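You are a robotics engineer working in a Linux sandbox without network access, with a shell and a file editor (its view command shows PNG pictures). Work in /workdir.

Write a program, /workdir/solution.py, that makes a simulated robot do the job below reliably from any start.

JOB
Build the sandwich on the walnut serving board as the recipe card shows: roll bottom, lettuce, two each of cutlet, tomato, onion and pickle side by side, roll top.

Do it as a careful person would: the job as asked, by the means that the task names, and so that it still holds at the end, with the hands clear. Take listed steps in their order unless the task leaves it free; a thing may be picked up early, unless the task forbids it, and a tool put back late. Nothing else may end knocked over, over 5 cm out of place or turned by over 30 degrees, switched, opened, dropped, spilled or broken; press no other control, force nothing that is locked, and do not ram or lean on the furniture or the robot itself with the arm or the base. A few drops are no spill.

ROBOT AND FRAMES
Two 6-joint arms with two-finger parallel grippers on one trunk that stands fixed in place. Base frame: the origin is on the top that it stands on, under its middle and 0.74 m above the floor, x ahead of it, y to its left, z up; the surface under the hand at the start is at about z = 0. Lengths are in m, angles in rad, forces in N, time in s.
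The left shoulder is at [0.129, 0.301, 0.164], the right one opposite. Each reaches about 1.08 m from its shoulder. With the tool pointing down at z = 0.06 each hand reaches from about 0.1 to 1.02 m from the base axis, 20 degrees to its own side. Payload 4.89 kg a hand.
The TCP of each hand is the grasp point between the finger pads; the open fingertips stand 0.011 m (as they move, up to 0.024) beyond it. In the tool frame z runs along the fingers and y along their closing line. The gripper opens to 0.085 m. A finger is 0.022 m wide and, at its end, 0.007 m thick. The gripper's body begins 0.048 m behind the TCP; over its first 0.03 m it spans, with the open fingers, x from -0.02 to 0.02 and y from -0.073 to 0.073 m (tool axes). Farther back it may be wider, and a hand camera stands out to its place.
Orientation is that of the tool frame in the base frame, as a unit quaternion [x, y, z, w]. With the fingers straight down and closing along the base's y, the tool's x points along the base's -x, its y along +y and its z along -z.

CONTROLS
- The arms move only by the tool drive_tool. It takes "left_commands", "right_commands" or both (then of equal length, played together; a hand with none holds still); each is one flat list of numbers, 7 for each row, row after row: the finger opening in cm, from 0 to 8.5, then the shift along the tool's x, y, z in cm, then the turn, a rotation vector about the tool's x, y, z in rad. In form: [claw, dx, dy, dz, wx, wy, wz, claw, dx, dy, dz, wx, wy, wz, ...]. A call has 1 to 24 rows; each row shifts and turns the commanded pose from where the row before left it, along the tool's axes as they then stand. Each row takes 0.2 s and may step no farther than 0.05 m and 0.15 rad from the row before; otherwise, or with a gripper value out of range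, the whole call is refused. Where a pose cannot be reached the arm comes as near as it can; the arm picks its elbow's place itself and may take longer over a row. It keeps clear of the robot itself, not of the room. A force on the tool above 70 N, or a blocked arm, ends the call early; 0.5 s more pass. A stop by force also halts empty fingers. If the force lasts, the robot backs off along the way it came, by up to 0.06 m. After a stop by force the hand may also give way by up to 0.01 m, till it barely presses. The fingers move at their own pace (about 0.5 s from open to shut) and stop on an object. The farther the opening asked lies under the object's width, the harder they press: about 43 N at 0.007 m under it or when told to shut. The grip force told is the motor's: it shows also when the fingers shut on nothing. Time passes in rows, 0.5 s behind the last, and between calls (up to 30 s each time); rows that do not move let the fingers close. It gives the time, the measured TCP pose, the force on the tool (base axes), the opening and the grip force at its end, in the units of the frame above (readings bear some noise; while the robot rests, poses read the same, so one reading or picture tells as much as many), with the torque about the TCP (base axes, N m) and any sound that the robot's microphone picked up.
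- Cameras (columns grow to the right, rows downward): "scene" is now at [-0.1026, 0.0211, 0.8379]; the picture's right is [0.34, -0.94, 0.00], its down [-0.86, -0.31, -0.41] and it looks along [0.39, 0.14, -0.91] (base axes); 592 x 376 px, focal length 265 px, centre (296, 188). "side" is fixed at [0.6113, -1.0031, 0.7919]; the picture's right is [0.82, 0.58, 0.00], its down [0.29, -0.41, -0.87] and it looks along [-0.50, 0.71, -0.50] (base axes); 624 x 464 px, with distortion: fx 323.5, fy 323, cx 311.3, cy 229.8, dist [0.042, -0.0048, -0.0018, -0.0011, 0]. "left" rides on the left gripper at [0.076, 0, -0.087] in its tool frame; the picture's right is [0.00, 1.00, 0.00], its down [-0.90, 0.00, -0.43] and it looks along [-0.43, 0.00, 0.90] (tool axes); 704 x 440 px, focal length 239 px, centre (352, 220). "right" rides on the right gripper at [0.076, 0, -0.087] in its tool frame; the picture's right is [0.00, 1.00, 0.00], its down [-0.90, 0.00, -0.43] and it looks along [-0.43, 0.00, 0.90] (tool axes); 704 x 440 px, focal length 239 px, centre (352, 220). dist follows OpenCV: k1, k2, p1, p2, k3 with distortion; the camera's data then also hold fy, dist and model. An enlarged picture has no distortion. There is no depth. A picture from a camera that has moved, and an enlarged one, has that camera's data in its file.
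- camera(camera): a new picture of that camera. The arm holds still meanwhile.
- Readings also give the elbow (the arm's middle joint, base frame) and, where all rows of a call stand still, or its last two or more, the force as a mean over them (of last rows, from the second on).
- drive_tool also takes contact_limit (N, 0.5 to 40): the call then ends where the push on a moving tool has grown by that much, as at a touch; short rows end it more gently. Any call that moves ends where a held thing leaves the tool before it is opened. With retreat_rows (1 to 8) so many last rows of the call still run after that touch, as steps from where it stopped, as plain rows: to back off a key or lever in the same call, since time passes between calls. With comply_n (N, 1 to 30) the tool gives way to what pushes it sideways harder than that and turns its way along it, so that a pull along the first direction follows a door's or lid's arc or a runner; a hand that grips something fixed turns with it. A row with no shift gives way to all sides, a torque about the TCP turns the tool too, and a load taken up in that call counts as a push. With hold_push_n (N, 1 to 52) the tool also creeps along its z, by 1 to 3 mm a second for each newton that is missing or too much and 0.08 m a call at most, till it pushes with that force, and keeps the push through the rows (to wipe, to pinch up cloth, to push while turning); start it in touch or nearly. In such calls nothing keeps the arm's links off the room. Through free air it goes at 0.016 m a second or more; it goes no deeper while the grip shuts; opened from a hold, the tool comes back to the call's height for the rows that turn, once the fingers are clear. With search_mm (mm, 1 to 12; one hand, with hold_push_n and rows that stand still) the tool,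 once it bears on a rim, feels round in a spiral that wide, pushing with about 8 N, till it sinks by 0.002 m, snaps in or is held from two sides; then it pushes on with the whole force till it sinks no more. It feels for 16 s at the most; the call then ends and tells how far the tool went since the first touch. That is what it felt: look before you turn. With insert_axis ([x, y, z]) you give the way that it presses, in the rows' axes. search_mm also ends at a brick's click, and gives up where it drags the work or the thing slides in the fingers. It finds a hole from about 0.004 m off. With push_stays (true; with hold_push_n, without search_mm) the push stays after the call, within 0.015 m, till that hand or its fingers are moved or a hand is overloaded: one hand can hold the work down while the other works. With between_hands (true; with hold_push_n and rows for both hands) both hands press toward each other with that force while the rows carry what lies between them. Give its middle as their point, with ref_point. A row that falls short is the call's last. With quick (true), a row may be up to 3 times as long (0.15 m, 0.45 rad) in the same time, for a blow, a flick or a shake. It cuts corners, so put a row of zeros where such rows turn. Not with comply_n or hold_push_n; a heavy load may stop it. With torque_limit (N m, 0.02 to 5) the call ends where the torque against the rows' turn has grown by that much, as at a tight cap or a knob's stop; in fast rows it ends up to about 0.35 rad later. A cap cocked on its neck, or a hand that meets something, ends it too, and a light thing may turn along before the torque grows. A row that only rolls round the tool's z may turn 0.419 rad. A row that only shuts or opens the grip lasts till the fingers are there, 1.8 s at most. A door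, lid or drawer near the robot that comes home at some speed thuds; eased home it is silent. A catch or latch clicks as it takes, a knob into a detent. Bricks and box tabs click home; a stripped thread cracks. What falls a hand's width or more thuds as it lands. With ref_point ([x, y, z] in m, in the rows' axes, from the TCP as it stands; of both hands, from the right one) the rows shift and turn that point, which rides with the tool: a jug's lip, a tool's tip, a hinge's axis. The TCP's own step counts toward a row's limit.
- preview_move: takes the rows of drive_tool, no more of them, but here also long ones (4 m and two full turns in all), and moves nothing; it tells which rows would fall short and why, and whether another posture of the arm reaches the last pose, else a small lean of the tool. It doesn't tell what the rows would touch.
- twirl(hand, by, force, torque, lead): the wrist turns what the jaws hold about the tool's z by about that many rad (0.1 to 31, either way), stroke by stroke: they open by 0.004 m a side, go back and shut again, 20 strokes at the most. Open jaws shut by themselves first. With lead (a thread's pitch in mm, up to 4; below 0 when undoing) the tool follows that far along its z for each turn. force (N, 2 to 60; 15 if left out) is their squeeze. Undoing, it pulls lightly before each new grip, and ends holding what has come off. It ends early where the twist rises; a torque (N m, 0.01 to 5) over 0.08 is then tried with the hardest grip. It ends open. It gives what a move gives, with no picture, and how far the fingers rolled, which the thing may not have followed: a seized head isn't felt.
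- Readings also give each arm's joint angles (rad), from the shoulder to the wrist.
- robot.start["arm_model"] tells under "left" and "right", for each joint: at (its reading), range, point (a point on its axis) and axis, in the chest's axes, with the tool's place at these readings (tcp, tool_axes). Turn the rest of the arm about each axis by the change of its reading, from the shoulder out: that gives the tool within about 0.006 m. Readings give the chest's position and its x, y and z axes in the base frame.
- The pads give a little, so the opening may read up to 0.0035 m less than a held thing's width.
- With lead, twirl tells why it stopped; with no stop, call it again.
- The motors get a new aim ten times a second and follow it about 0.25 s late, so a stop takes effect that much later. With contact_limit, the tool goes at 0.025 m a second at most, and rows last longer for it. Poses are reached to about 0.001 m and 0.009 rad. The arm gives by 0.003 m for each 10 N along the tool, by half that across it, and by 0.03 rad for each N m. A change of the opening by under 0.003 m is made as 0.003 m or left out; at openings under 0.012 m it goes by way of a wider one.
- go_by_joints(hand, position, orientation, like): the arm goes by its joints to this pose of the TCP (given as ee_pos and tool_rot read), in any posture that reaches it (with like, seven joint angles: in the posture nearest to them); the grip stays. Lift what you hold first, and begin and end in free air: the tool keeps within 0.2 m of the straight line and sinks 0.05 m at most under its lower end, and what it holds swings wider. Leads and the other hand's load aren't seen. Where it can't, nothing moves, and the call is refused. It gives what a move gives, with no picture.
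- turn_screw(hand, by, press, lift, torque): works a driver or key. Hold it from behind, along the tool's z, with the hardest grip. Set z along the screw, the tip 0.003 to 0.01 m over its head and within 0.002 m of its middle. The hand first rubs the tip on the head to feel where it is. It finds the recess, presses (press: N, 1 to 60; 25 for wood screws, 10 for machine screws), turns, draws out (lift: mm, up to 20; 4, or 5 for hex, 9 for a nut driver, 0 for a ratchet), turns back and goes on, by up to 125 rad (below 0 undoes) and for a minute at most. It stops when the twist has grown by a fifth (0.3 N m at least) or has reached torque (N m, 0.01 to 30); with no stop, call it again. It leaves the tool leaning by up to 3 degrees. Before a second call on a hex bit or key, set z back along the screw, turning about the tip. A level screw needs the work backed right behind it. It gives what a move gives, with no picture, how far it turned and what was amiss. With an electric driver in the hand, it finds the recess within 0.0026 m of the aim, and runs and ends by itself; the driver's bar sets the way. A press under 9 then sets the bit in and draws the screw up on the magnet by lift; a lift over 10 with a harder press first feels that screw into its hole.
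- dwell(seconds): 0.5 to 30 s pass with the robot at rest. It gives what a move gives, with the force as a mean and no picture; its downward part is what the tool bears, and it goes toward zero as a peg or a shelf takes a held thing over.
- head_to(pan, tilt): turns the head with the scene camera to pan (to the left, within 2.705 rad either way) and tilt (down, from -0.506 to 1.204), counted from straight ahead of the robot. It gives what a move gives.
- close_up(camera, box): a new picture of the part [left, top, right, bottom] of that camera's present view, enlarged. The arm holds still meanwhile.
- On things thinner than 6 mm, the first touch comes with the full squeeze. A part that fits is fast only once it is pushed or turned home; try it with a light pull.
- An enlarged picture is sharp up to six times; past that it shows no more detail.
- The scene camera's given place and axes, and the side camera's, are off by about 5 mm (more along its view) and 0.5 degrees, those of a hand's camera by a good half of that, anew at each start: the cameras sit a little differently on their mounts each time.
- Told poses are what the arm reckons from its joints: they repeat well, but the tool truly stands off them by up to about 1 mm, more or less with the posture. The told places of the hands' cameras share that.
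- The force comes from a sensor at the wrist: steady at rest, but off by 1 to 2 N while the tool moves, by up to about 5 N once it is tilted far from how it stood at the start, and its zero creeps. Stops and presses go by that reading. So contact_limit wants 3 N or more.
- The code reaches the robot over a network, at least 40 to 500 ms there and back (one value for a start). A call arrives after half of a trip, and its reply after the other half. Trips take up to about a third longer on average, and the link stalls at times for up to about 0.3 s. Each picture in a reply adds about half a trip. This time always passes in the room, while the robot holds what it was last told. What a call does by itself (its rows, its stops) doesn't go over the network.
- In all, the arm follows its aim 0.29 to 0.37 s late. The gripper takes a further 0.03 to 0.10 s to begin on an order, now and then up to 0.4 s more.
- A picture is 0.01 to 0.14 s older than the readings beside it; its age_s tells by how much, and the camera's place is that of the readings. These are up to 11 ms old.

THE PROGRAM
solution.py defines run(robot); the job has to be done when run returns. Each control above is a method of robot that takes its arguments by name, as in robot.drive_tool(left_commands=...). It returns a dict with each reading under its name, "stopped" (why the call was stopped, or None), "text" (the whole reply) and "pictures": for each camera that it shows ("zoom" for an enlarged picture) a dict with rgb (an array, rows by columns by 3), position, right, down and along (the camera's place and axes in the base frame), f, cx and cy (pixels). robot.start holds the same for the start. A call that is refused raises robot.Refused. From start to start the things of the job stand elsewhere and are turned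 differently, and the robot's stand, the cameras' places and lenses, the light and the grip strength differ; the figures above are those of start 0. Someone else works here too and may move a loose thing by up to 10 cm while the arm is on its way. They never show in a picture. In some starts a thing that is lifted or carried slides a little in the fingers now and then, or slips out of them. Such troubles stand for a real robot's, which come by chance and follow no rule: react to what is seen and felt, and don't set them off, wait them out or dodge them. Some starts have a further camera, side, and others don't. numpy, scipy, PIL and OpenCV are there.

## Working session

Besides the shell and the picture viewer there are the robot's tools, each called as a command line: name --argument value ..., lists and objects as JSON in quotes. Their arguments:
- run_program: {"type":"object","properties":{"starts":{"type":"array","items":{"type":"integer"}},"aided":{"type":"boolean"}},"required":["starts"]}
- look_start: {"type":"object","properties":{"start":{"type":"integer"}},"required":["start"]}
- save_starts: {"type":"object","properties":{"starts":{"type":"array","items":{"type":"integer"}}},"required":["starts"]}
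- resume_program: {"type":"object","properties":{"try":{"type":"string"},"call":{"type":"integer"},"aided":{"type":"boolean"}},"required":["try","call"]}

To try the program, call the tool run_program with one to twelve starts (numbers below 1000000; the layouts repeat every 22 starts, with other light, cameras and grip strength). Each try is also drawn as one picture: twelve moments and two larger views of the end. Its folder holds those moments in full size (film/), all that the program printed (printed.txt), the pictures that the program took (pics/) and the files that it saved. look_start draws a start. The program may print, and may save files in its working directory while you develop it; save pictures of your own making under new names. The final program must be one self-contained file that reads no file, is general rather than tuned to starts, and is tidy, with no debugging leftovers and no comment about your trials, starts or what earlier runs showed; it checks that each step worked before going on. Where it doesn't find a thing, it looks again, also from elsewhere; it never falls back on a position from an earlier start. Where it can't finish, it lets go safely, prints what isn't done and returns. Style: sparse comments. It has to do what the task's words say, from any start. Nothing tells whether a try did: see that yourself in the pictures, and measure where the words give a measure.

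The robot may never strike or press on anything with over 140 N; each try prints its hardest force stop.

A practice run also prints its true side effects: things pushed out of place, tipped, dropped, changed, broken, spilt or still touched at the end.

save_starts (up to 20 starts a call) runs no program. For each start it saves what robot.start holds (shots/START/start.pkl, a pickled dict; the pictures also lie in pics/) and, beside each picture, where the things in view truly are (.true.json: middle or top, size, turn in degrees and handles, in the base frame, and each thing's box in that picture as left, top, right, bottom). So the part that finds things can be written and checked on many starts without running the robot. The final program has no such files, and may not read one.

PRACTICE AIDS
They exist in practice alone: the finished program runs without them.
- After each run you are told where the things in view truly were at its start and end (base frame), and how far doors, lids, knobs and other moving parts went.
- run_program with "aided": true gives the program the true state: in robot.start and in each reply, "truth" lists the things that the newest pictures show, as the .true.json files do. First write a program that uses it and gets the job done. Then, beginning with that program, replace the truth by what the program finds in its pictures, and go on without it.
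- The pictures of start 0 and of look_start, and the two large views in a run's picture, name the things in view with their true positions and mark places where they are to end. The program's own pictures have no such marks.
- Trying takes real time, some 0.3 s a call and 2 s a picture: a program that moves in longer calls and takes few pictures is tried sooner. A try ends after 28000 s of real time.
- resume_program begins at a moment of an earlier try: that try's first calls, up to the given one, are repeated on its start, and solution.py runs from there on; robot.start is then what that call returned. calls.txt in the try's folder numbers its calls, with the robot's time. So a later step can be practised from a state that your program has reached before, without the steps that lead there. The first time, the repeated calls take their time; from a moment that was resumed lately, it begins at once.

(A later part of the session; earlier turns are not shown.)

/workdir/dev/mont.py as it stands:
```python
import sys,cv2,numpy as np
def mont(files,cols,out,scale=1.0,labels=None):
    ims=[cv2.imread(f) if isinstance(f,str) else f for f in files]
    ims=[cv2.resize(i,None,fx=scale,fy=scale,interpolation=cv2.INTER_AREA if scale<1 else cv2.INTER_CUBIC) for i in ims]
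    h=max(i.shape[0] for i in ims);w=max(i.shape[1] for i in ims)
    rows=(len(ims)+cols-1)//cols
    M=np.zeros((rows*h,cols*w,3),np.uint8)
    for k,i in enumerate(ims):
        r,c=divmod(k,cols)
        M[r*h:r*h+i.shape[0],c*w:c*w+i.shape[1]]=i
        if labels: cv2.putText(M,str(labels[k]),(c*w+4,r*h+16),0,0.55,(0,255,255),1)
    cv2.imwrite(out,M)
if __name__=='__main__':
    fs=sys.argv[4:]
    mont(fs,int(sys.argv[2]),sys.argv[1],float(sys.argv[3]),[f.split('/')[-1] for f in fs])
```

View /workdir/dev/m1.png

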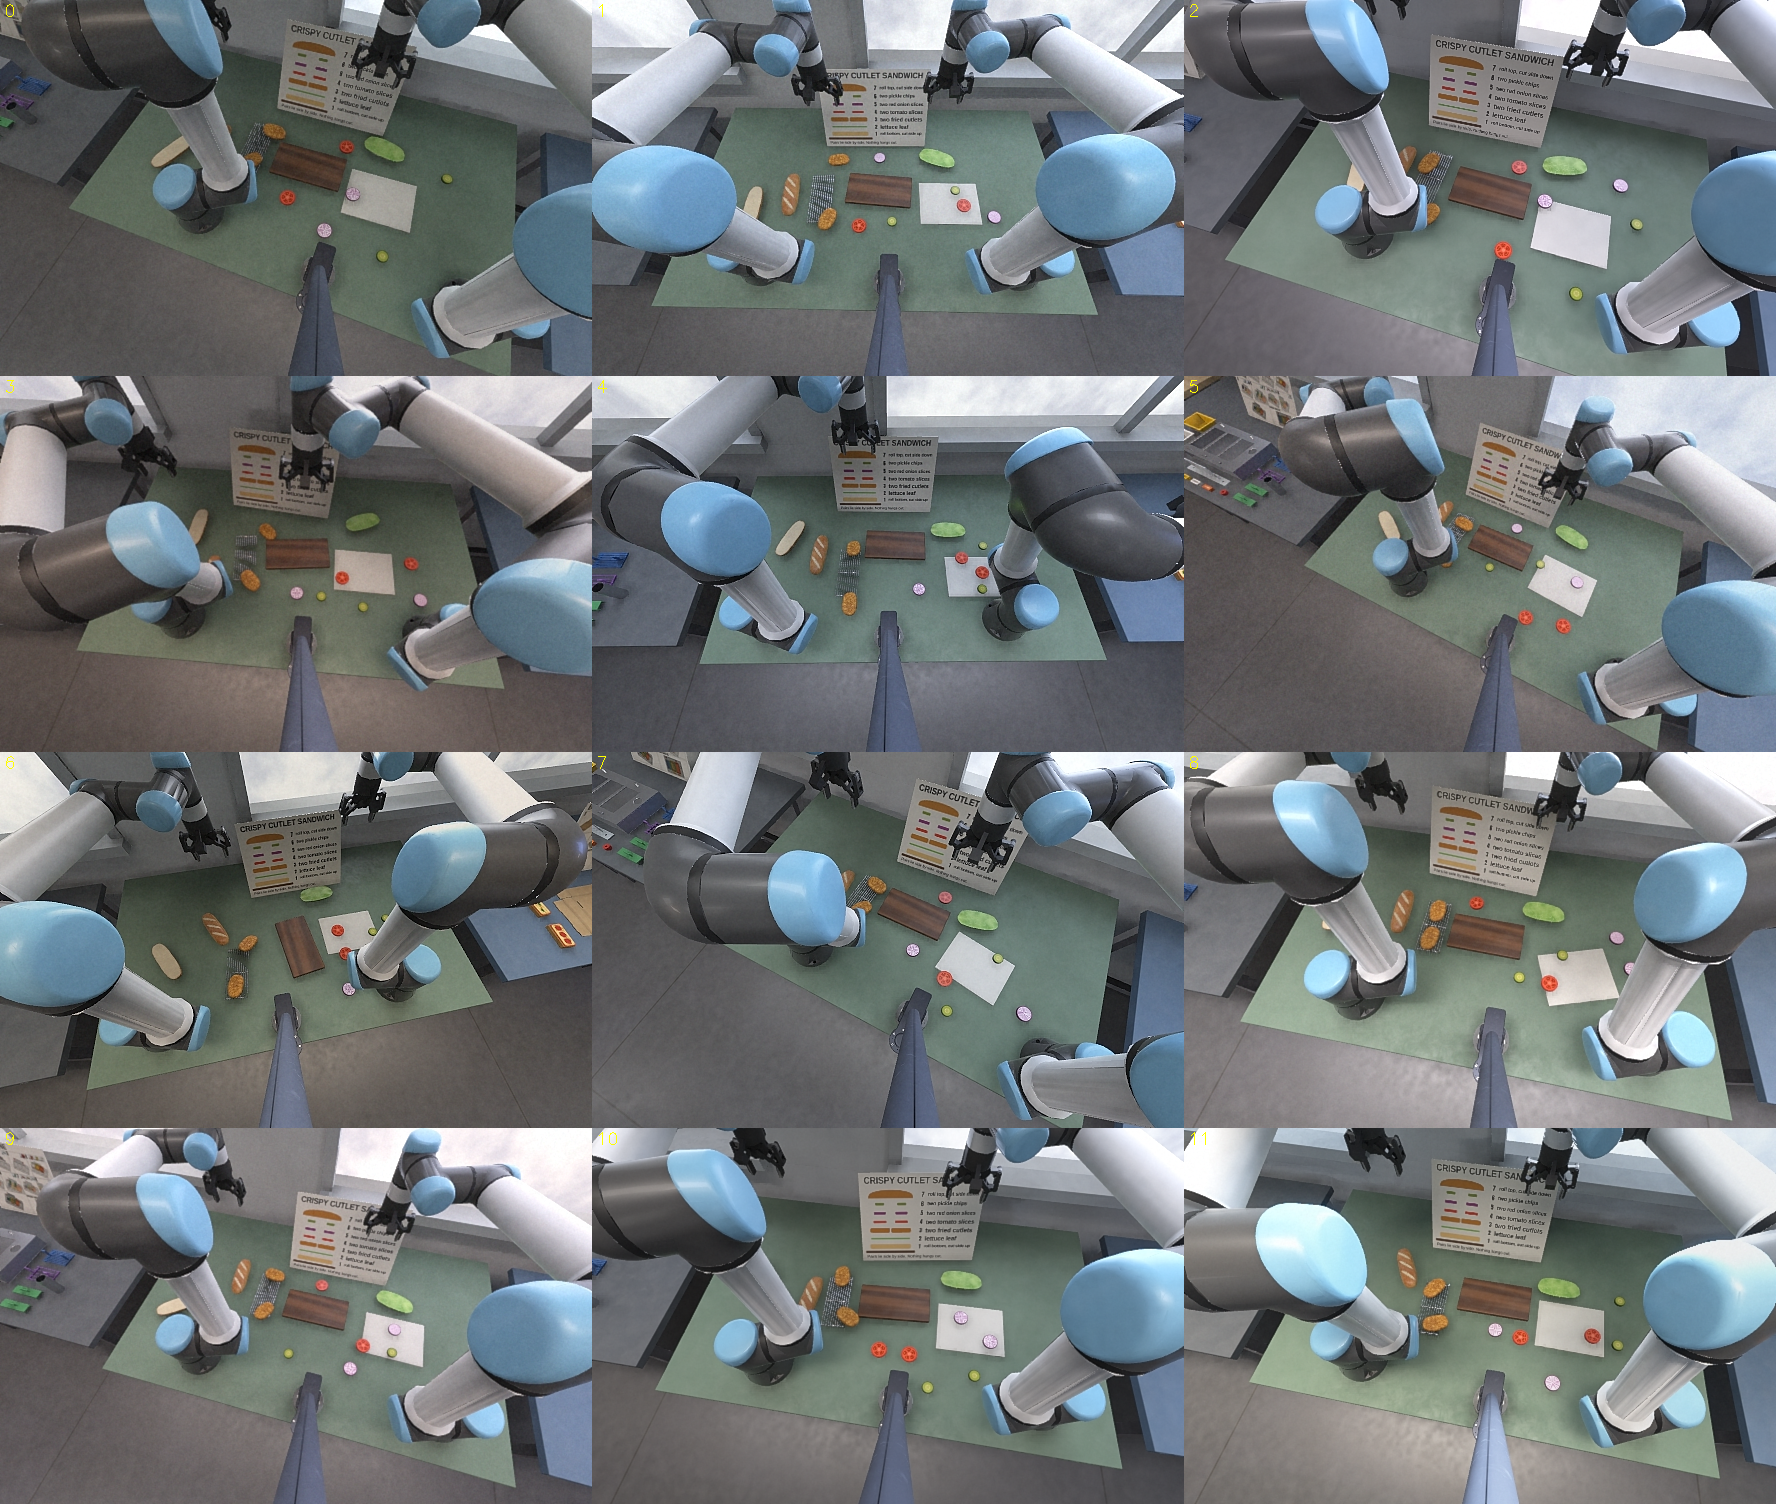

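View /workdir/dev/m2.png

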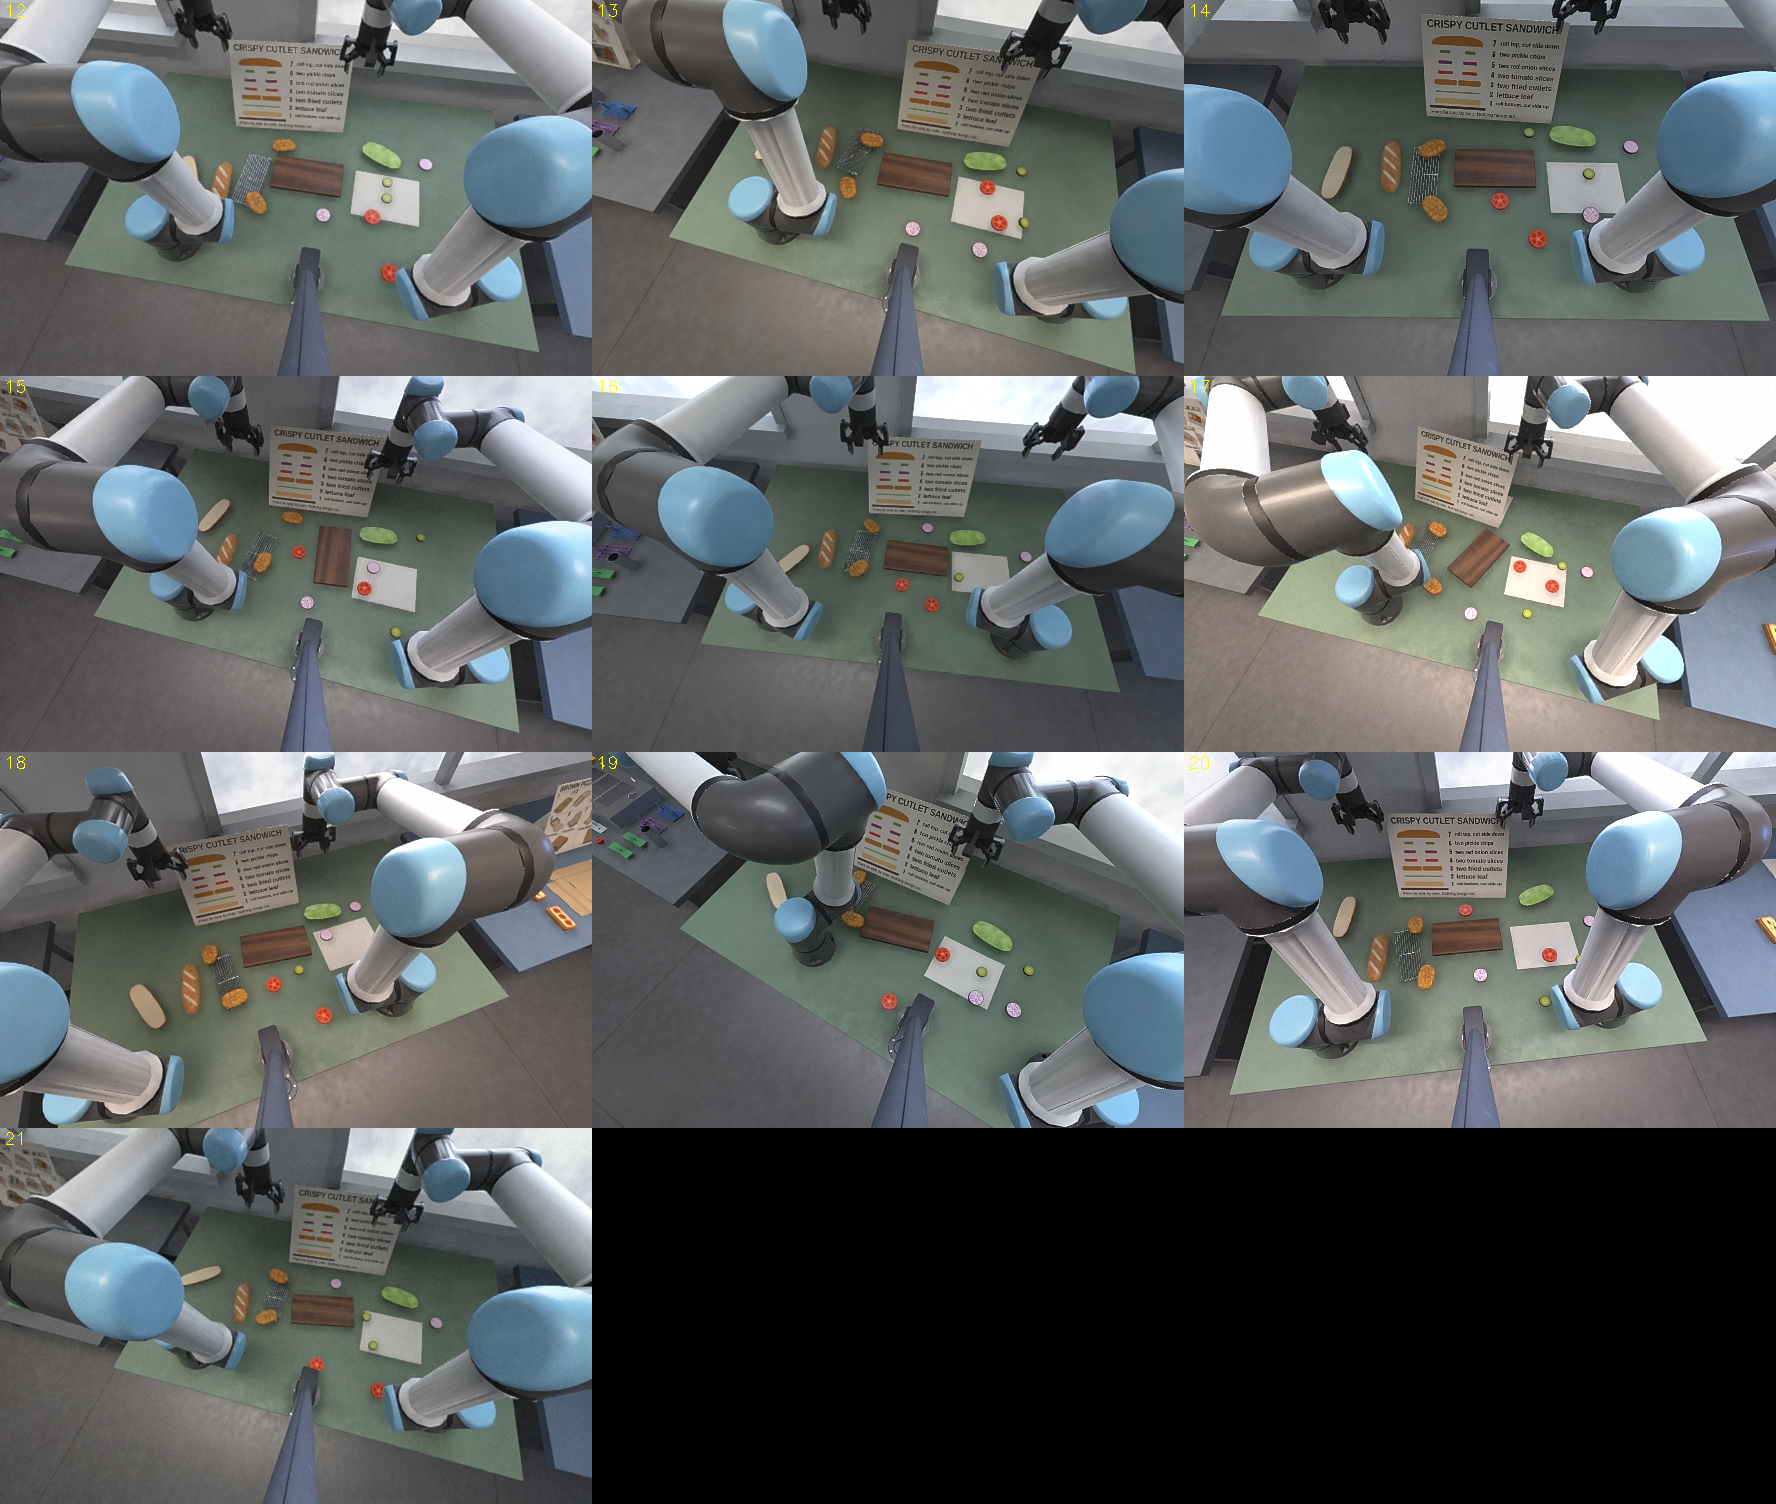

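```bash
cd /workdir; cat > dev/lay.py <<'E'
import json,glob,pickle,cv2,numpy as np,sys
sys.path.insert(0,'dev')
from mont import mont
def things(s):
    th={}
    for f in glob.glob(f'shots/{s}/pics/*.true.json'):
        for t in json.load(open(f))['things']:
            th[(t['name'],tuple(t['centre']))]=t
    return list(th.values())
if __name__=='__main__':
  ims=[]
  S=300
  P=lambda x,y:(int((0.8-y)*S),int((0.8-x)*S))
  col={'roll b':(150,220,255),'roll t':(0,120,220),'lettuc':(0,255,0),'fried ':(0,160,255),'tomato':(0,0,255),'red on':(255,100,255),'pickle':(0,200,150)}
  for s in range(22):
    im=np.zeros((int(0.9*S),int(1.5*S),3),np.uint8)
    cv2.rectangle(im,(0,0),(im.shape[1]-1,im.shape[0]-1),(60,60,60))
    for y in(.42,-.42): cv2.circle(im,P(.06,y),int(.075*S),(255,150,100),1)
    for t in things(s):
        c=col.get(t['name'][:6],(200,200,200))
        if 'size' in t:
            a=np.radians(t['yaw']);u=np.array([np.cos(a),np.sin(a)]);v=np.array([-u[1],u[0]])
            pts=[np.array(t['centre'][:2])+u*i*t['size'][0]/2+v*j*t['size'][1]/2 for i,j in[(1,1),(1,-1),(-1,-1),(-1,1)]]
        else: pts=t['own_corners']
        if t['name'][:3] in('tom','red','pic'): cv2.circle(im,P(*t['centre'][:2]),int(t['size'][0]/2*S),c,1)
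        else: cv2.polylines(im,[np.array([P(p[0],p[1]) for p in pts])],True,c,1)
    ims.append(im)
  mont(ims,4,'dev/m1.png',1.0,list(range(22)))
  import collections
  d=collections.defaultdict(list)
  for s in range(22):
    st=pickle.load(open(f'shots/{s}/start.pkl','rb'))
    print(s,len(st['pictures']),st['left_ee_pos'],st['right_ee_pos'],st['left_tool_rot'],st['right_tool_rot'],st['pictures']['left']['f'],len(things(s)))
    for t in things(s): d[t['name']].append(t['centre']+[t.get('tilt',0)]+t.get('size',[0,0,0]))
  for k,v in d.items(): print(k,len(v),np.min(v,0),np.max(v,0))
E
python3 dev/lay.py
```

```text
0 4 [0.5628, 0.5569, 0.2512] [0.4746, 0.0116, 0.3156] [0.001, 1.0, 0.0, 0.0] [0.0, 1.0, 0.0, 0.0] 238.6 15
1 4 [0.515, 0.223, 0.2838] [0.5339, -0.1723, 0.2809] [-0.001, 1.0, 0.0, 0.001] [0.0, 1.0, 0.0, 0.0] 238.6 16
2 4 [0.6187, 0.5056, 0.3392] [0.5542, -0.0882, 0.301] [0.0, 1.0, -0.001, 0.001] [0.0, 1.0, 0.0, 0.0] 238.6 14
3 4 [0.4428, 0.4872, 0.2931] [0.3881, 0.022, 0.3287] [0.001, 1.0, 0.0, 0.0] [0.0, 1.0, 0.0, 0.0] 238.6 15
4 4 [0.5529, 0.0945, 0.3247] [0.2403, -0.7544, 0.2794] [0.001, 1.0, 0.0, 0.0] [0.0, 1.0, 0.0, 0.0] 238.6 14
5 4 [0.4604, 0.6469, 0.2429] [0.4745, 0.0187, 0.2504] [0.0, 1.0, 0.0, 0.0] [0.0, 1.0, 0.0, 0.001] 238.6 15
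6 4 [0.5404, 0.1514, 0.2778] [0.5728, -0.3654, 0.3131] [0.0, 1.0, 0.0, 0.0] [0.0, 1.0, -0.002, 0.0] 238.6 14
7 4 [0.4245, 0.4536, 0.3294] [0.3879, 0.0307, 0.3221] [0.001, 1.0, 0.0, 0.001] [0.001, 1.0, 0.0, 0.0] 238.6 16
8 4 [0.6, 0.4382, 0.2549] [0.6281, -0.0876, 0.2465] [0.001, 1.0, 0.0, 0.0] [0.001, 1.0, 0.001, 0.0] 238.6 14
9 4 [0.5857, 0.4524, 0.25] [0.5485, -0.118, 0.2576] [0.0, 1.0, -0.001, 0.0] [0.001, 1.0, 0.0, 0.001] 238.6 15
10 4 [0.5892, 0.4969, 0.2832] [0.5487, -0.1167, 0.3034] [0.0, 1.0, 0.0, 0.0] [0.001, 1.0, 0.001, 0.001] 238.6 14
11 4 [0.5192, 0.4056, 0.3359] [0.5586, -0.0516, 0.2956] [0.0, 1.0, 0.001, 0.0] [0.001, 1.0, 0.0, 0.0] 238.6 16
12 4 [0.5613, 0.3796, 0.3242] [0.5558, -0.0722, 0.3018] [0.001, 1.0, 0.0, 0.0] [0.001, 1.0, 0.001, 0.0] 238.6 16
13 4 [0.6498, 0.3456, 0.2842] [0.533, -0.1749, 0.3342] [0.0, 1.0, 0.0, 0.0] [0.0, 1.0, 0.0, 0.0] 238.6 15
14 4 [0.5402, 0.2846, 0.3151] [0.5666, -0.2412, 0.3292] [0.0, 1.0, 0.0, 0.0] [0.0, 1.0, 0.0, 0.0] 238.6 16
15 4 [0.5177, 0.349, 0.2792] [0.5481, -0.119, 0.2421] [0.0, 1.0, 0.0, -0.001] [0.001, 1.0, 0.0, 0.0] 238.6 16
16 4 [0.5423, 0.1428, 0.3115] [0.5692, -0.4095, 0.3295] [0.0, 1.0, 0.0, 0.0] [0.0, 1.0, 0.0, 0.0] 238.6 14
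17 4 [0.4582, 0.5739, 0.3271] [0.5608, 0.0125, 0.3081] [0.0, 1.0, 0.0, 0.0] [0.0, 1.0, 0.0, 0.001] 238.6 15
18 4 [0.5397, 0.1542, 0.2733] [0.541, -0.3116, 0.2431] [-0.001, 1.0, 0.0, 0.0] [0.0, 1.0, 0.0, 0.0] 238.6 15
19 4 [0.2737, 0.7568, 0.3207] [0.4679, 0.0781, 0.2485] [0.0, 1.0, 0.0, 0.0] [0.0, 1.0, 0.0, 0.0] 238.6 15
20 4 [0.6665, 0.3028, 0.2378] [0.6192, -0.2014, 0.2535] [0.0, 1.0, 0.0, 0.0] [0.0, 1.0, 0.0, 0.0] 238.6 15
21 4 [0.4938, 0.2666, 0.3164] [0.543, -0.1419, 0.2882] [0.001, 1.0, 0.0, 0.001] [0.001, 1.0, 0.001, 0.001] 238.6 15
roll bottom 22 [0.173 0.348 0.01  0.    0.18  0.058 0.02 ] [0.479 0.681 0.01  0.    0.18  0.058 0.02 ]
lettuce leaf 22 [ 0.402 -0.333  0.019  0.     0.     0.     0.   ] [ 0.523 -0.076  0.019  0.     0.     0.     0.   ]
fried cutlet 44 [0.122 0.074 0.008 0.    0.054 0.085 0.016] [4.85e-01 4.37e-01 2.10e-02 2.70e+01 5.40e-02 8.50e-02 1.60e-02]
tomato slice 44 [ 0.024 -0.407  0.005  0.     0.052  0.052  0.009] [4.71e-01 1.69e-01 1.10e-02 1.00e+01 5.20e-02 5.20e-02 9.00e-03]
red onion slice 43 [ 0.066 -0.544  0.005  0.     0.048  0.048  0.009] [4.92e-01 1.22e-01 1.10e-02 1.20e+01 4.80e-02 4.80e-02 9.00e-03]
pickle chip 43 [ 0.059 -0.552  0.005  0.     0.036  0.036  0.009] [5.20e-01 1.52e-01 1.10e-02 1.90e+01 3.60e-02 3.60e-02 9.00e-03]
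roll top 22 [0.219 0.21  0.013 0.    0.18  0.058 0.026] [0.43  0.514 0.013 0.    0.18  0.058 0.026]
walnut serving board 22 [ 0.265 -0.111  0.008  0.     0.25   0.13   0.016] [0.375 0.199 0.008 0.    0.25  0.13  0.016]
recipe card 22 [ 0.537 -0.144  0.133  0.     0.42   0.193  0.265] [0.655 0.291 0.133 0.    0.42  0.193 0.265]
white prep mat 20 [ 0.24  -0.375  0.003  0.     0.225  0.17   0.006] [ 0.313 -0.075  0.003  0.     0.225  0.17   0.006]
small draining rack 20 [0.209 0.087 0.007 0.    0.083 0.2   0.013] [0.387 0.405 0.007 0.    0.083 0.2   0.013]
upturned relish dish 6 [ 0.425 -0.304  0.01   0.     0.114  0.052  0.02 ] [ 0.487 -0.076  0.01   0.     0.114  0.052  0.02 ]
```

View /workdir/dev/m1.png

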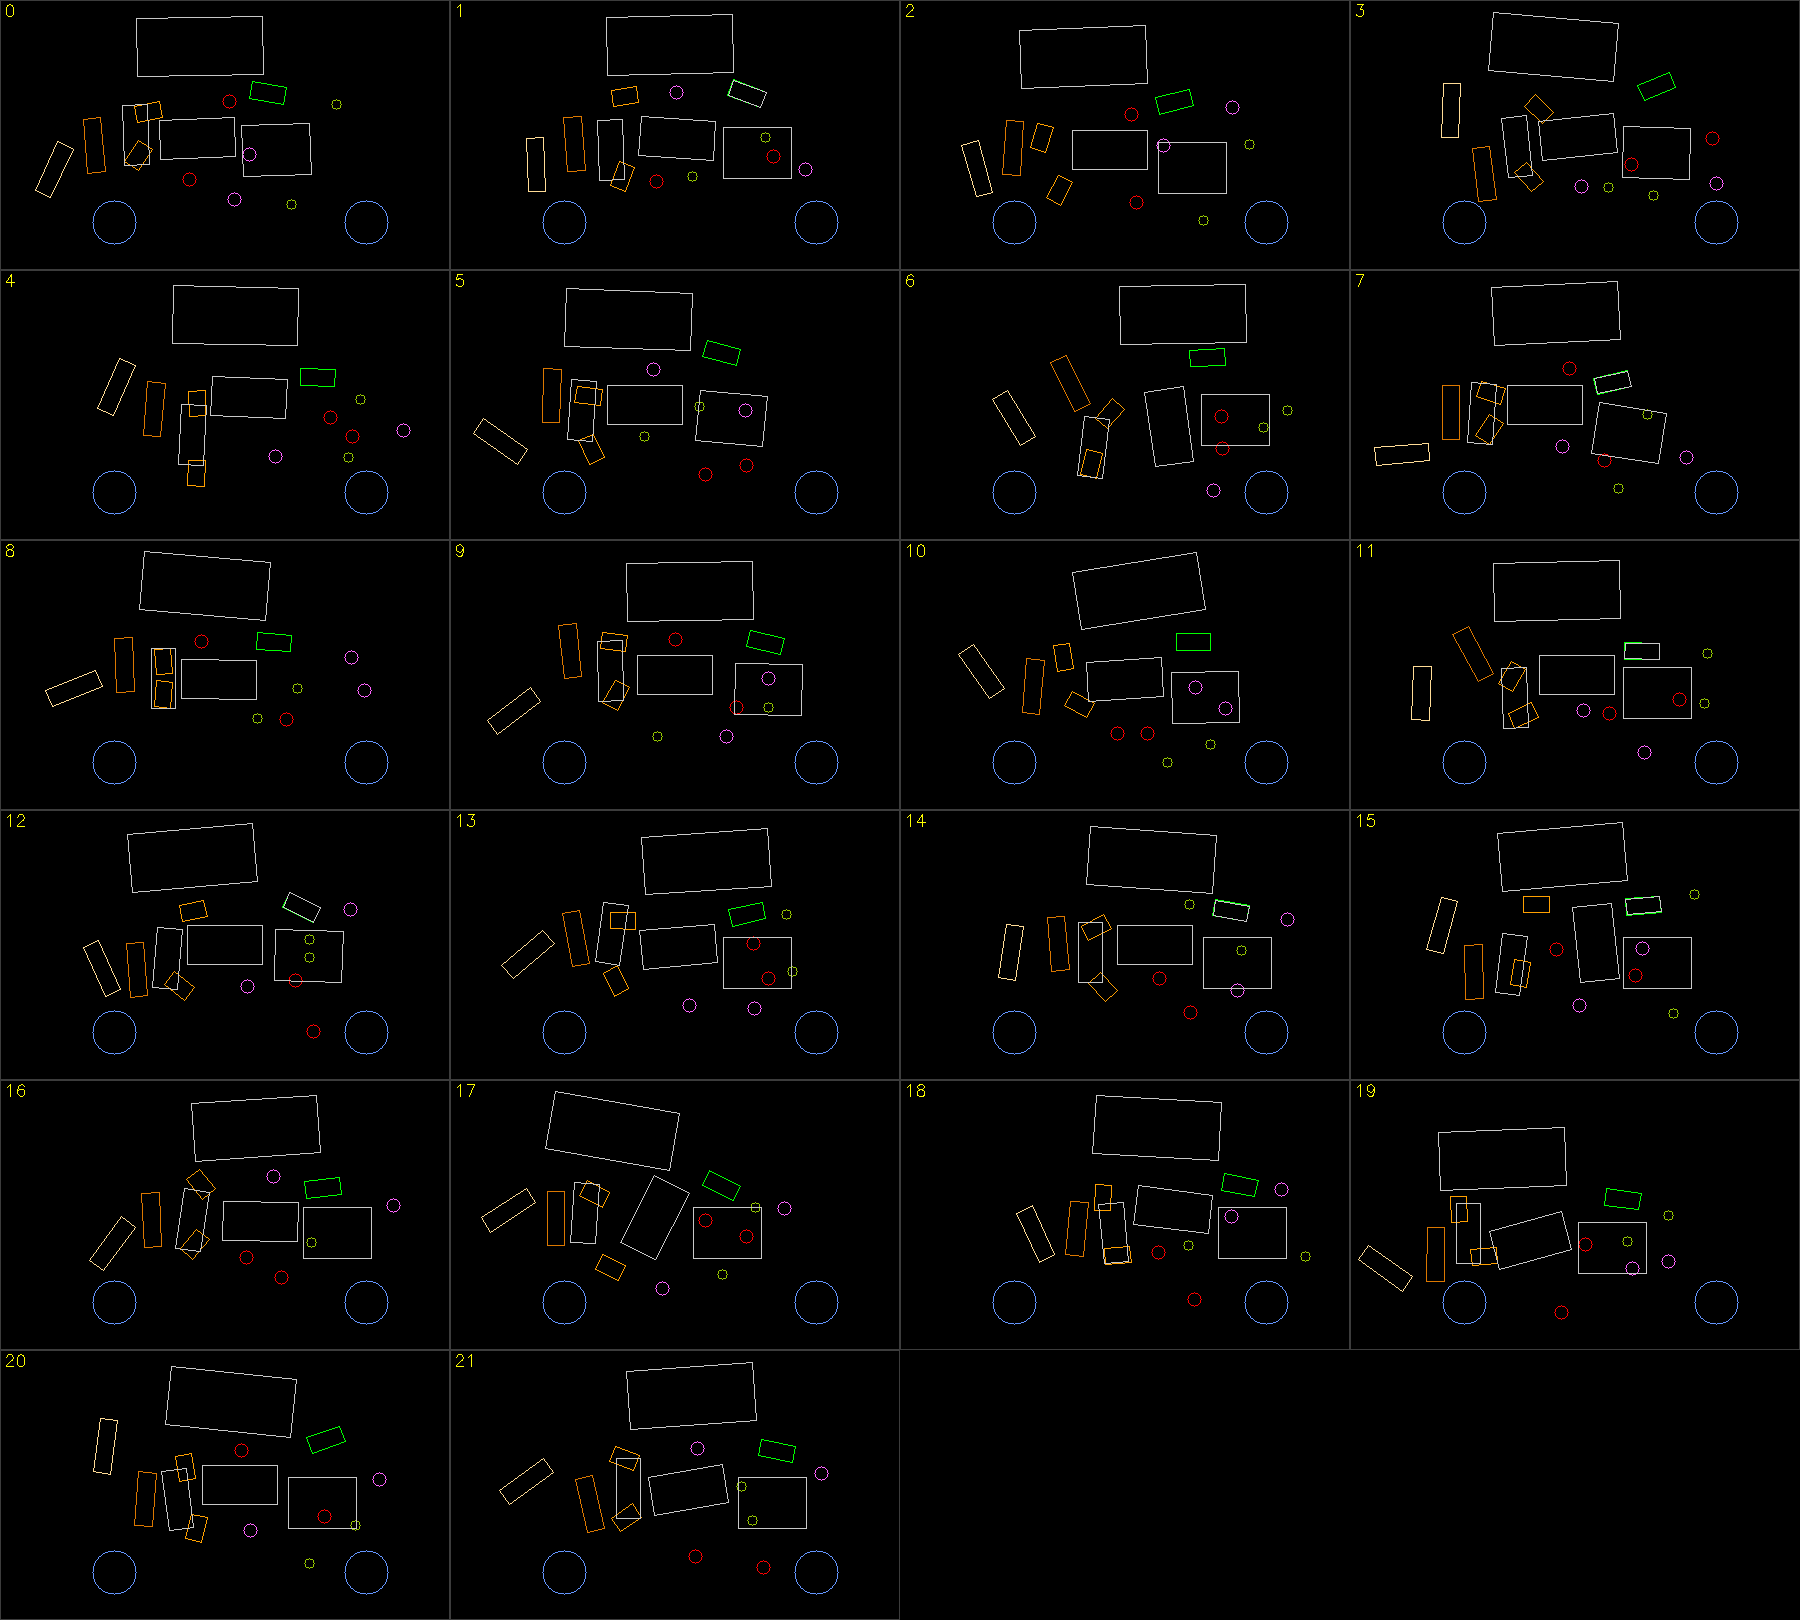

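```bash
cd /workdir; cat > dev/base.py <<'E'
import numpy as np, cv2, json, pickle
from scipy.spatial.transform import Rotation as Rot
DOWN=np.diag([-1.,1,-1])
def rz(a): return Rot.from_rotvec([0,0,a]).as_matrix()
def down(yaw): return rz(yaw)@DOWN
class B:
    def __init__(s,robot):
        s.r=robot; s.last=robot.start; s.open={'left':8.5,'right':8.5}
    def pose(s,h): return np.array(s.last[h+'_ee_pos']),Rot.from_quat(s.last[h+'_tool_rot']).as_matrix()
    def rows(s,h,p,R,step=0.04,n=None,turn=0.14):
        p0,R0=s.pose(h)
        w=Rot.from_matrix(R0.T@R).as_rotvec()
        n=n or int(max(1,np.ceil(np.linalg.norm(p-p0)/step),np.ceil(np.linalg.norm(w)/turn)))
        out=[];Rc=R0
        for i in range(n):
            out.append([s.open[h],*(Rc.T@(np.array(p)-p0)/n*100),*(w/n)])
            Rc=Rc@Rot.from_rotvec(w/n).as_matrix()
        return out
    def move(s,h,p,R,step=0.04,**k):
        rows=s.rows(h,np.array(p),R,step)
        for i in range(0,len(rows),24):
            s.last=s.r.drive_tool(**{h+'_commands':[float(x) for r in rows[i:i+24] for x in r]},**k)
            if s.last['stopped']: print('STOP',s.last['stopped']);break
        q,Q=s.pose(h)
        print('move',h,np.round(p,4),'err mm',np.round((q-p)*1000,1),'rot',np.round(Rot.from_matrix(R@Q.T).as_rotvec(),3),'F',s.last[h+'_ft_force'],'t',s.last['clock'],list(s.last.get('pictures',{})))
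        return s.last
    def grip(s,h,cm,n=1):
        s.open[h]=cm
        s.last=s.r.drive_tool(**{h+'_commands':[cm,0,0,0,0,0,0]*n})
        print('grip',round(cm,2),'w',s.last[h+'_gripper_width'],'gf',s.last[h+'_grasp_force'],'F',s.last[h+'_ft_force'],'t',s.last['clock'],s.last['stopped'])
        return s.last
def proj(c,P):
    d=np.array(P)-c['position']
    z=d@c['along']
    return np.array([c['cx']+c['f']*(d@c['right'])/z,c['cy']+c['f']*(d@c['down'])/z])
def zoom(b,cam,c,P,half):
    u,v=proj(c,P)
    H,W=c['rgb'].shape[:2]
    hw=half;hh=half*H/W
    u=min(max(u,hw),W-hw);v=min(max(v,hh),H-hh)
    return b.r.close_up(camera=cam,box=[float(u-hw),float(v-hh),float(u+hw),float(v+hh)])
E
cat > dev/e1.py <<'E'
def run(robot):
    b=B(robot)
    print([k for k in robot.start])
    print(json.dumps(robot.start['truth'])[:600])
    pics=robot.start['pictures']
    r=zoom(b,'scene',pics['scene'],[0.6,0.134,0.13],100)
    print(r['text']); print({k:(v if k!='rgb' else v.shape) for k,v in r['pictures']['zoom'].items()}, list(r))
    zoom(b,'side',pics['side'],[0.49,-0.094,0.019],45)
    r=b.move('right',[0.49,-0.094,0.12],down(0))
    print(r['text'])
    r=robot.camera(camera='right'); c=r['pictures']['right']; print(r['clock'])
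    zoom(b,'right',c,[0.49,-0.094,0.019],130)
    for p in ([0.2,-0.42,0.02],[0.28,-0.42,0.02],[0.2,0.6,0.02],[0.05,0,0.02]):
        rows=b.rows('right',np.array(p),down(0),n=8)
        try:
            r=robot.preview_move(right_commands=[float(x) for q in rows for x in q]); print(p,{k:v for k,v in r.items()})
        except robot.Refused as e: print('refused',e)
    b.move('right',[0.40,-0.094,0.12],down(0))
    Rt=Rot.from_rotvec([0,-0.7,0]).as_matrix()@down(0)
    b.move('right',[0.38,-0.094,0.06],Rt)
    r=robot.camera(camera='right'); c=r['pictures']['right']
    zoom(b,'right',c,[0.49,-0.094,0.019],130)
    b.move('right',[0.40,-0.094,0.15],down(0))
    for w in (6,5.8,5.5,5.0,4.9,4.5,3,8.5): b.grip('right',w)
    b.move('left',[0.42,0.45,0.2],down(0))
    r=robot.camera(camera='left'); c=r['pictures']['left']
    zoom(b,'left',c,[0.35,0.4,0.019],230)
    print(robot.head_to(pan=0.0,tilt=1.1)['text'])
E
cat dev/base.py dev/e1.py > solution.py
```

```text
(no output)
```

run_program --starts '[0]' --aided true

```text
start 0: the program crashed; ended at 4 s after 4 calls; force stops 0; side effects: none; picture: runs/003_start0/film.png
truly, at the start (base frame, m): roll bottom middle [0.234, 0.619, 0.01], turned 155.0 degrees; lettuce leaf middle [0.49, -0.094, 0.019], its own corners [[0.472, -0.031, 0.017], [0.453, -0.145, 0.018], [0.507, -0.154, 0.018], [0.528, -0.041, 0.017]], 100% lying open; fried cutlet middle [0.281, 0.338, 0.021], turned 57.0 degrees; fried cutlet middle [0.426, 0.305, 0.02], turned -169.0 degrees; tomato slice middle [0.461, 0.036, 0.005], turned -88.0 degrees; tomato slice middle [0.201, 0.169, 0.005], turned -114.0 degrees; red onion slice middle [0.135, 0.019, 0.005], turned 156.0 degrees; red onion slice middle [0.284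, -0.033, 0.011], turned 64.0 degrees; pickle chip middle [0.118, -0.171, 0.005], turned -162.0 degrees; pickle chip middle [0.451, -0.323, 0.005], turned -21.0 degrees; roll top middle [0.315, 0.486, 0.013], turned 5.0 degrees; walnut serving board middle [0.338, 0.142, 0.008], turned -88.0 degrees; recipe card middle [0.646, 0.134, 0.133], turned -89.0 degrees; white prep mat middle [0.3, -0.122, 0.003], turned -88.0 degrees; small draining rack middle [0.349, 0.347, 0.007], turned -88.0 degrees
truly, at the end (base frame, m): roll bottom middle [0.234, 0.619, 0.01], turned 155.0 degrees; lettuce leaf middle [0.49, -0.094, 0.019], its own corners [[0.472, -0.031, 0.017], [0.453, -0.145, 0.018], [0.507, -0.154, 0.018], [0.528, -0.041, 0.017]], 100% lying open; fried cutlet middle [0.281, 0.338, 0.021], turned 57.0 degrees; fried cutlet middle [0.426, 0.305, 0.02], turned -169.0 degrees; tomato slice middle [0.461, 0.036, 0.005], turned -88.0 degrees; tomato slice middle [0.201, 0.169, 0.005], turned -114.0 degrees; red onion slice middle [0.135, 0.019, 0.005], turned 156.0 degrees; red onion slice middle [0.284, -0.033, 0.011], turned 64.0 degrees; pickle chip middle [0.118, -0.171, 0.005], turned -162.0 degrees; pickle chip middle [0.451, -0.323, 0.005], turned -21.0 degrees; roll top middle [0.315, 0.486, 0.013], turned 5.0 degrees; walnut serving board middle [0.338, 0.142, 0.008], turned -88.0 degrees; upturned relish dish middle [0.49, -0.094, 0.01], turned -100.0 degrees; white prep mat middle [0.3, -0.122, 0.003], turned -88.0 degrees; recipe card middle [0.646, 0.134, 0.133], turned -89.0 degrees; small draining rack middle [0.349, 0.347, 0.007], turned -88.0 degrees
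, 'right_joint angles', 'right_elbow', 'chest position', 'chest axes', 'head pan, tilt', 'truth', 'pictures', 'arm_model']
[{"name": "roll bottom", "centre": [0.234, 0.619, 0.01], "size": [0.18, 0.058, 0.02], "yaw": 155.0, "tilt": 0, "foot_top_z": [0.0, 0.02]}, {"name": "lettuce leaf", "centre": [0.49, -0.094, 0.019], "corners": [[0.499, -0.162, 0.016], [0.522, -0.032, 0.017], [0.472, -0.031, 0.017], [0.463, -0.162, 0.015]], "top_z": 0.021, "own_corners": [[0.472, -0.031, 0.017], [0.453, -0.145, 0.018], [0.507, -0.154, 0.018], [0.528, -0.041, 0.017]], "lies_open": 1.0}, {"name": "fried cutlet", "centre": [0.281, 0.338, 0.021], "size": [0.054, 0.085, 0.016], "yaw": 57.0, "tilt": 0, "foot_top_z": [0.013, 0.029]}, {"
2.96 times; it has an f, cx and cy of its own
{'position': array([-0.1026,  0.021 ,  0.8379]), 'right': array([ 0.3438, -0.939 ,  0.    ]), 'down': array([-0.8565, -0.3136, -0.41  ]), 'along': array([ 0.385 ,  0.1409, -0.9121]), 'f': 783.9, 'cx': 182.4, 'cy': 479.8, 'age_s': 0.075, 'rgb': (376, 592, 3)} ['stopped', 'text', '2.96 times; it has an f, cx and cy of its own', 'truth', 'pictures']
move right [ 0.49  -0.094  0.12 ] err mm [ 0.  -0.2  0.4] rot [-0.002  0.     0.   ] F [0.0, -0.1, -0.2] t 3.3 []
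clock: 3.3
left_ee_pos: [0.5627, 0.557, 0.2512]
left_tool_rot: [0.001, 1.0, 0.0, 0.0]
left_ft_force: [0.0, -0.1, 0.0]
left_moment: [0.02, 0.01, 0.01]
left_gripper_width: 0.0852
left_grasp_force: 0.0
left_joint angles: [-0.527, 0.054, 0.0, 1.761, 1.815, 1.571, -0.527]
left_elbow: [0.083, 0.4259, 0.5879]
right_ee_pos: [0.49, -0.0942, 0.1204]
right_tool_rot: [0.0, 1.0, 0.001, 0.0]
right_ft_force: [0.0, -0.1, -0.2]
right_moment: [0.02, 0.02, 0.01]
right_gripper_width: 0.0852
right_grasp_force: 0.0
right_joint angles: [0.396, 0.225, 0.0, 1.929, 2.155, 1.571, 0.396]
right_elbow: [0.1448, -0.3771, 0.578]
right joints allow a turn about the tool's z of: [2.618, -3.316]
chest position: [-0.0, 0.0, 0.164]
chest axes: [[1.0, 0.0, 0.0], [0.0, 1.0, 0.0], [0.0, 0.0, 1.0]]
head pan, tilt: [0.351, 1.148]
Traceback (most recent call last):
  File "solution.py", line 52, in run
    r=robot.camera(camera='right'); c=r['pictures']['right']; print(r['clock'])
                                                                    ~^^^^^^^^^
KeyError: 'clock'
```

```bash
cd /workdir; sed -i "s/; print(r\['clock'\])/; print(r['text'])/" dev/e1.py; sed -i "/print(json.dumps/d; /print(\[k for k/d" dev/e1.py; cat dev/base.py dev/e1.py > solution.py; ls -R runs | head -40
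```

```text
runs:
003_start0

runs/003_start0:
calls.txt
film
film.png
pics
printed.txt
solution.py

runs/003_start0/film:
00_0s.png
01_0s.png
02_0s.png
03_0s.png
04_0s.png
05_0s.png
06_4s.png
07_4s.png
08_4s.png
09_4s.png
10_4s.png
11_4s.png

runs/003_start0/pics:
000_left.json
000_left.png
000_right.json
000_right.png
000_scene.json
000_scene.png
000_side.json
000_side.png
001_zoom.json
001_zoom.png
002_zoom.json
002_zoom.png
004_right.json
004_right.png
```

run_program --starts '[0]' --aided true

```text
start 0: the program ran to its end; ended at 30 s after 26 calls; force stops 0; side effects: none; picture: runs/004_start0/film.png
truly, at the start (base frame, m): roll bottom middle [0.234, 0.619, 0.01], turned 155.0 degrees; lettuce leaf middle [0.49, -0.094, 0.019], its own corners [[0.472, -0.031, 0.017], [0.453, -0.145, 0.018], [0.507, -0.154, 0.018], [0.528, -0.041, 0.017]], 100% lying open; fried cutlet middle [0.281, 0.338, 0.021], turned 57.0 degrees; fried cutlet middle [0.426, 0.305, 0.02], turned -169.0 degrees; tomato slice middle [0.461, 0.036, 0.005], turned -88.0 degrees; tomato slice middle [0.201, 0.169, 0.005], turned -114.0 degrees; red onion slice middle [0.135, 0.019, 0.005], turned 156.0 degrees; red onion slice middle [0.284, -0.033, 0.011], turned 64.0 degrees; pickle chip middle [0.118, -0.171, 0.005], turned -162.0 degrees; pickle chip middle [0.451, -0.323, 0.005], turned -21.0 degrees; roll top middle [0.315, 0.486, 0.013], turned 5.0 degrees; walnut serving board middle [0.338, 0.142, 0.008], turned -88.0 degrees; recipe card middle [0.646, 0.134, 0.133], turned -89.0 degrees; white prep mat middle [0.3, -0.122, 0.003], turned -88.0 degrees; small draining rack middle [0.349, 0.347, 0.007], turned -88.0 degrees
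truly, at the end (base frame, m): roll bottom middle [0.234, 0.619, 0.01], turned 155.0 degrees; lettuce leaf middle [0.49, -0.094, 0.019], its own corners [[0.472, -0.031, 0.017], [0.453, -0.145, 0.018], [0.507, -0.154, 0.018], [0.528, -0.041, 0.017]], 100% lying open; fried cutlet middle [0.281, 0.338, 0.021], turned 57.0 degrees; fried cutlet middle [0.426, 0.305, 0.02], turned -169.0 degrees; tomato slice middle [0.461, 0.036, 0.005], turned -88.0 degrees; tomato slice middle [0.201, 0.169, 0.005], turned -114.0 degrees; red onion slice middle [0.135, 0.019, 0.005], turned 156.0 degrees; red onion slice middle [0.284, -0.033, 0.011], turned 64.0 degrees; pickle chip middle [0.118, -0.171, 0.005], turned -162.0 degrees; pickle chip middle [0.451, -0.323, 0.005], turned -21.0 degrees; roll top middle [0.315, 0.486, 0.013], turned 5.0 degrees; walnut serving board middle [0.338, 0.142, 0.008], turned -88.0 degrees; upturned relish dish middle [0.49, -0.094, 0.01], turned -100.0 degrees; white prep mat middle [0.3, -0.122, 0.003], turned -88.0 degrees; small draining rack middle [0.349, 0.347, 0.007], turned -88.0 degrees; recipe card middle [0.646, 0.134, 0.133], turned -89.0 degrees
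kle chip', 'centre': [0.451, -0.323, 0.005], 'size': [0.036, 0.036, 0.009], 'yaw': -21.0, 'tilt': 0, 'foot_top_z': [0.0, 0.009]}, {'name': 'roll top', 'centre': [0.315, 0.486, 0.013], 'size': [0.18, 0.058, 0.026], 'yaw': 5.0, 'tilt': 0, 'foot_top_z': [0.0, 0.026]}, {'name': 'walnut serving board', 'centre': [0.338, 0.142, 0.008], 'size': [0.25, 0.13, 0.016], 'yaw': -88.0, 'tilt': 0, 'foot_top_z': [0.0, 0.016]}, {'name': 'white prep mat', 'centre': [0.3, -0.122, 0.003], 'size': [0.225, 0.17, 0.006], 'yaw': -88.0, 'tilt': 0, 'foot_top_z': [0.0, 0.006]}, {'name': 'recipe card', 'centre': [0.646, 0.134, 0.133], 'size': [0.42, 0.193, 0.265], 'yaw': -89.0, 'tilt': 0, 'foot_top_z': [0.0, 0.265]}, {'name': 'small draining rack', 'centre': [0.349, 0.347, 0.007], 'size': [0.083, 0.2, 0.013], 'yaw': -88.0, 'tilt': 0, 'foot_top_z': [0.0, 0.013]}], 'pictures': {}}
move right [ 0.4   -0.094  0.12 ] err mm [-0.2  0.2 -0.1] rot [0.    0.004 0.   ] F [-0.3, -0.3, 0.0] t 7.7 []
move right [ 0.38  -0.094  0.06 ] err mm [-0.1  0.   0.3] rot [-0.002 -0.007 -0.001] F [-1.5, 2.1, 1.4] t 9.8 []
move right [ 0.4   -0.094  0.15 ] err mm [-0.1  0.5 -0.1] rot [ 0.     0.006 -0.004] F [-0.4, -0.1, -1.0] t 13.3 []
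grip 6 w 0.06 gf 0.0 F [-0.4, -0.2, -1.0] t 14.7 None
grip 5.8 w 0.0571 gf 0.1 F [-0.6, -0.2, -1.0] t 16.0 None
grip 5.5 w 0.054 gf 0.1 F [-0.6, -0.2, -1.2] t 18.0 None
grip 5.0 w 0.0499 gf 0.0 F [-0.4, -0.2, -0.9] t 19.2 None
grip 4.9 w 0.0499 gf 0.1 F [-0.5, 0.1, -1.1] t 20.5 None
grip 4.5 w 0.0451 gf 0.1 F [-0.6, -0.2, -1.0] t 21.9 None
grip 3 w 0.03 gf 0.1 F [-0.6, -0.3, -1.1] t 23.4 None
grip 8.5 w 0.0852 gf 0.0 F [-0.7, -0.1, -1.1] t 25.1 None
move left [0.42 0.45 0.2 ] err mm [-0.4 -0.4 -0.1] rot [-0.002  0.002  0.   ] F [0.1, -0.3, 1.1] t 27.2 []
clock: 30.0
left_ee_pos: [0.42, 0.4498, 0.2]
left_tool_rot: [0.001, 1.0, 0.0, 0.0]
left_ft_force: [0.2, -0.6, 0.9]
left_moment: [0.1, 0.01, 0.02]
left_gripper_width: 0.0852
left_grasp_force: 0.3
left_joint angles: [-0.463, -0.326, 0.0, 2.22, 1.894, 1.571, -0.464]
left_elbow: [-0.0592, 0.3531, 0.5669]
right_ee_pos: [0.4, -0.0935, 0.1494]
right_tool_rot: [-0.002, 1.0, -0.001, 0.003]
right_ft_force: [-0.3, 0.0, -1.1]
right_moment: [0.01, -0.04, -0.01]
right_gripper_width: 0.0852
right_grasp_force: 0.0
right_joint angles: [0.478, 0.03, 0.0, 2.07, 2.103, 1.574, 0.475]
right_elbow: [0.068, -0.408, 0.5891]
chest position: [-0.0, 0.0, 0.164]
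chest axes: [[1.0, 0.0, 0.0], [0.0, 1.0, 0.0], [0.0, 0.0, 1.0]]
head pan, tilt: [0.0, 1.098]
```

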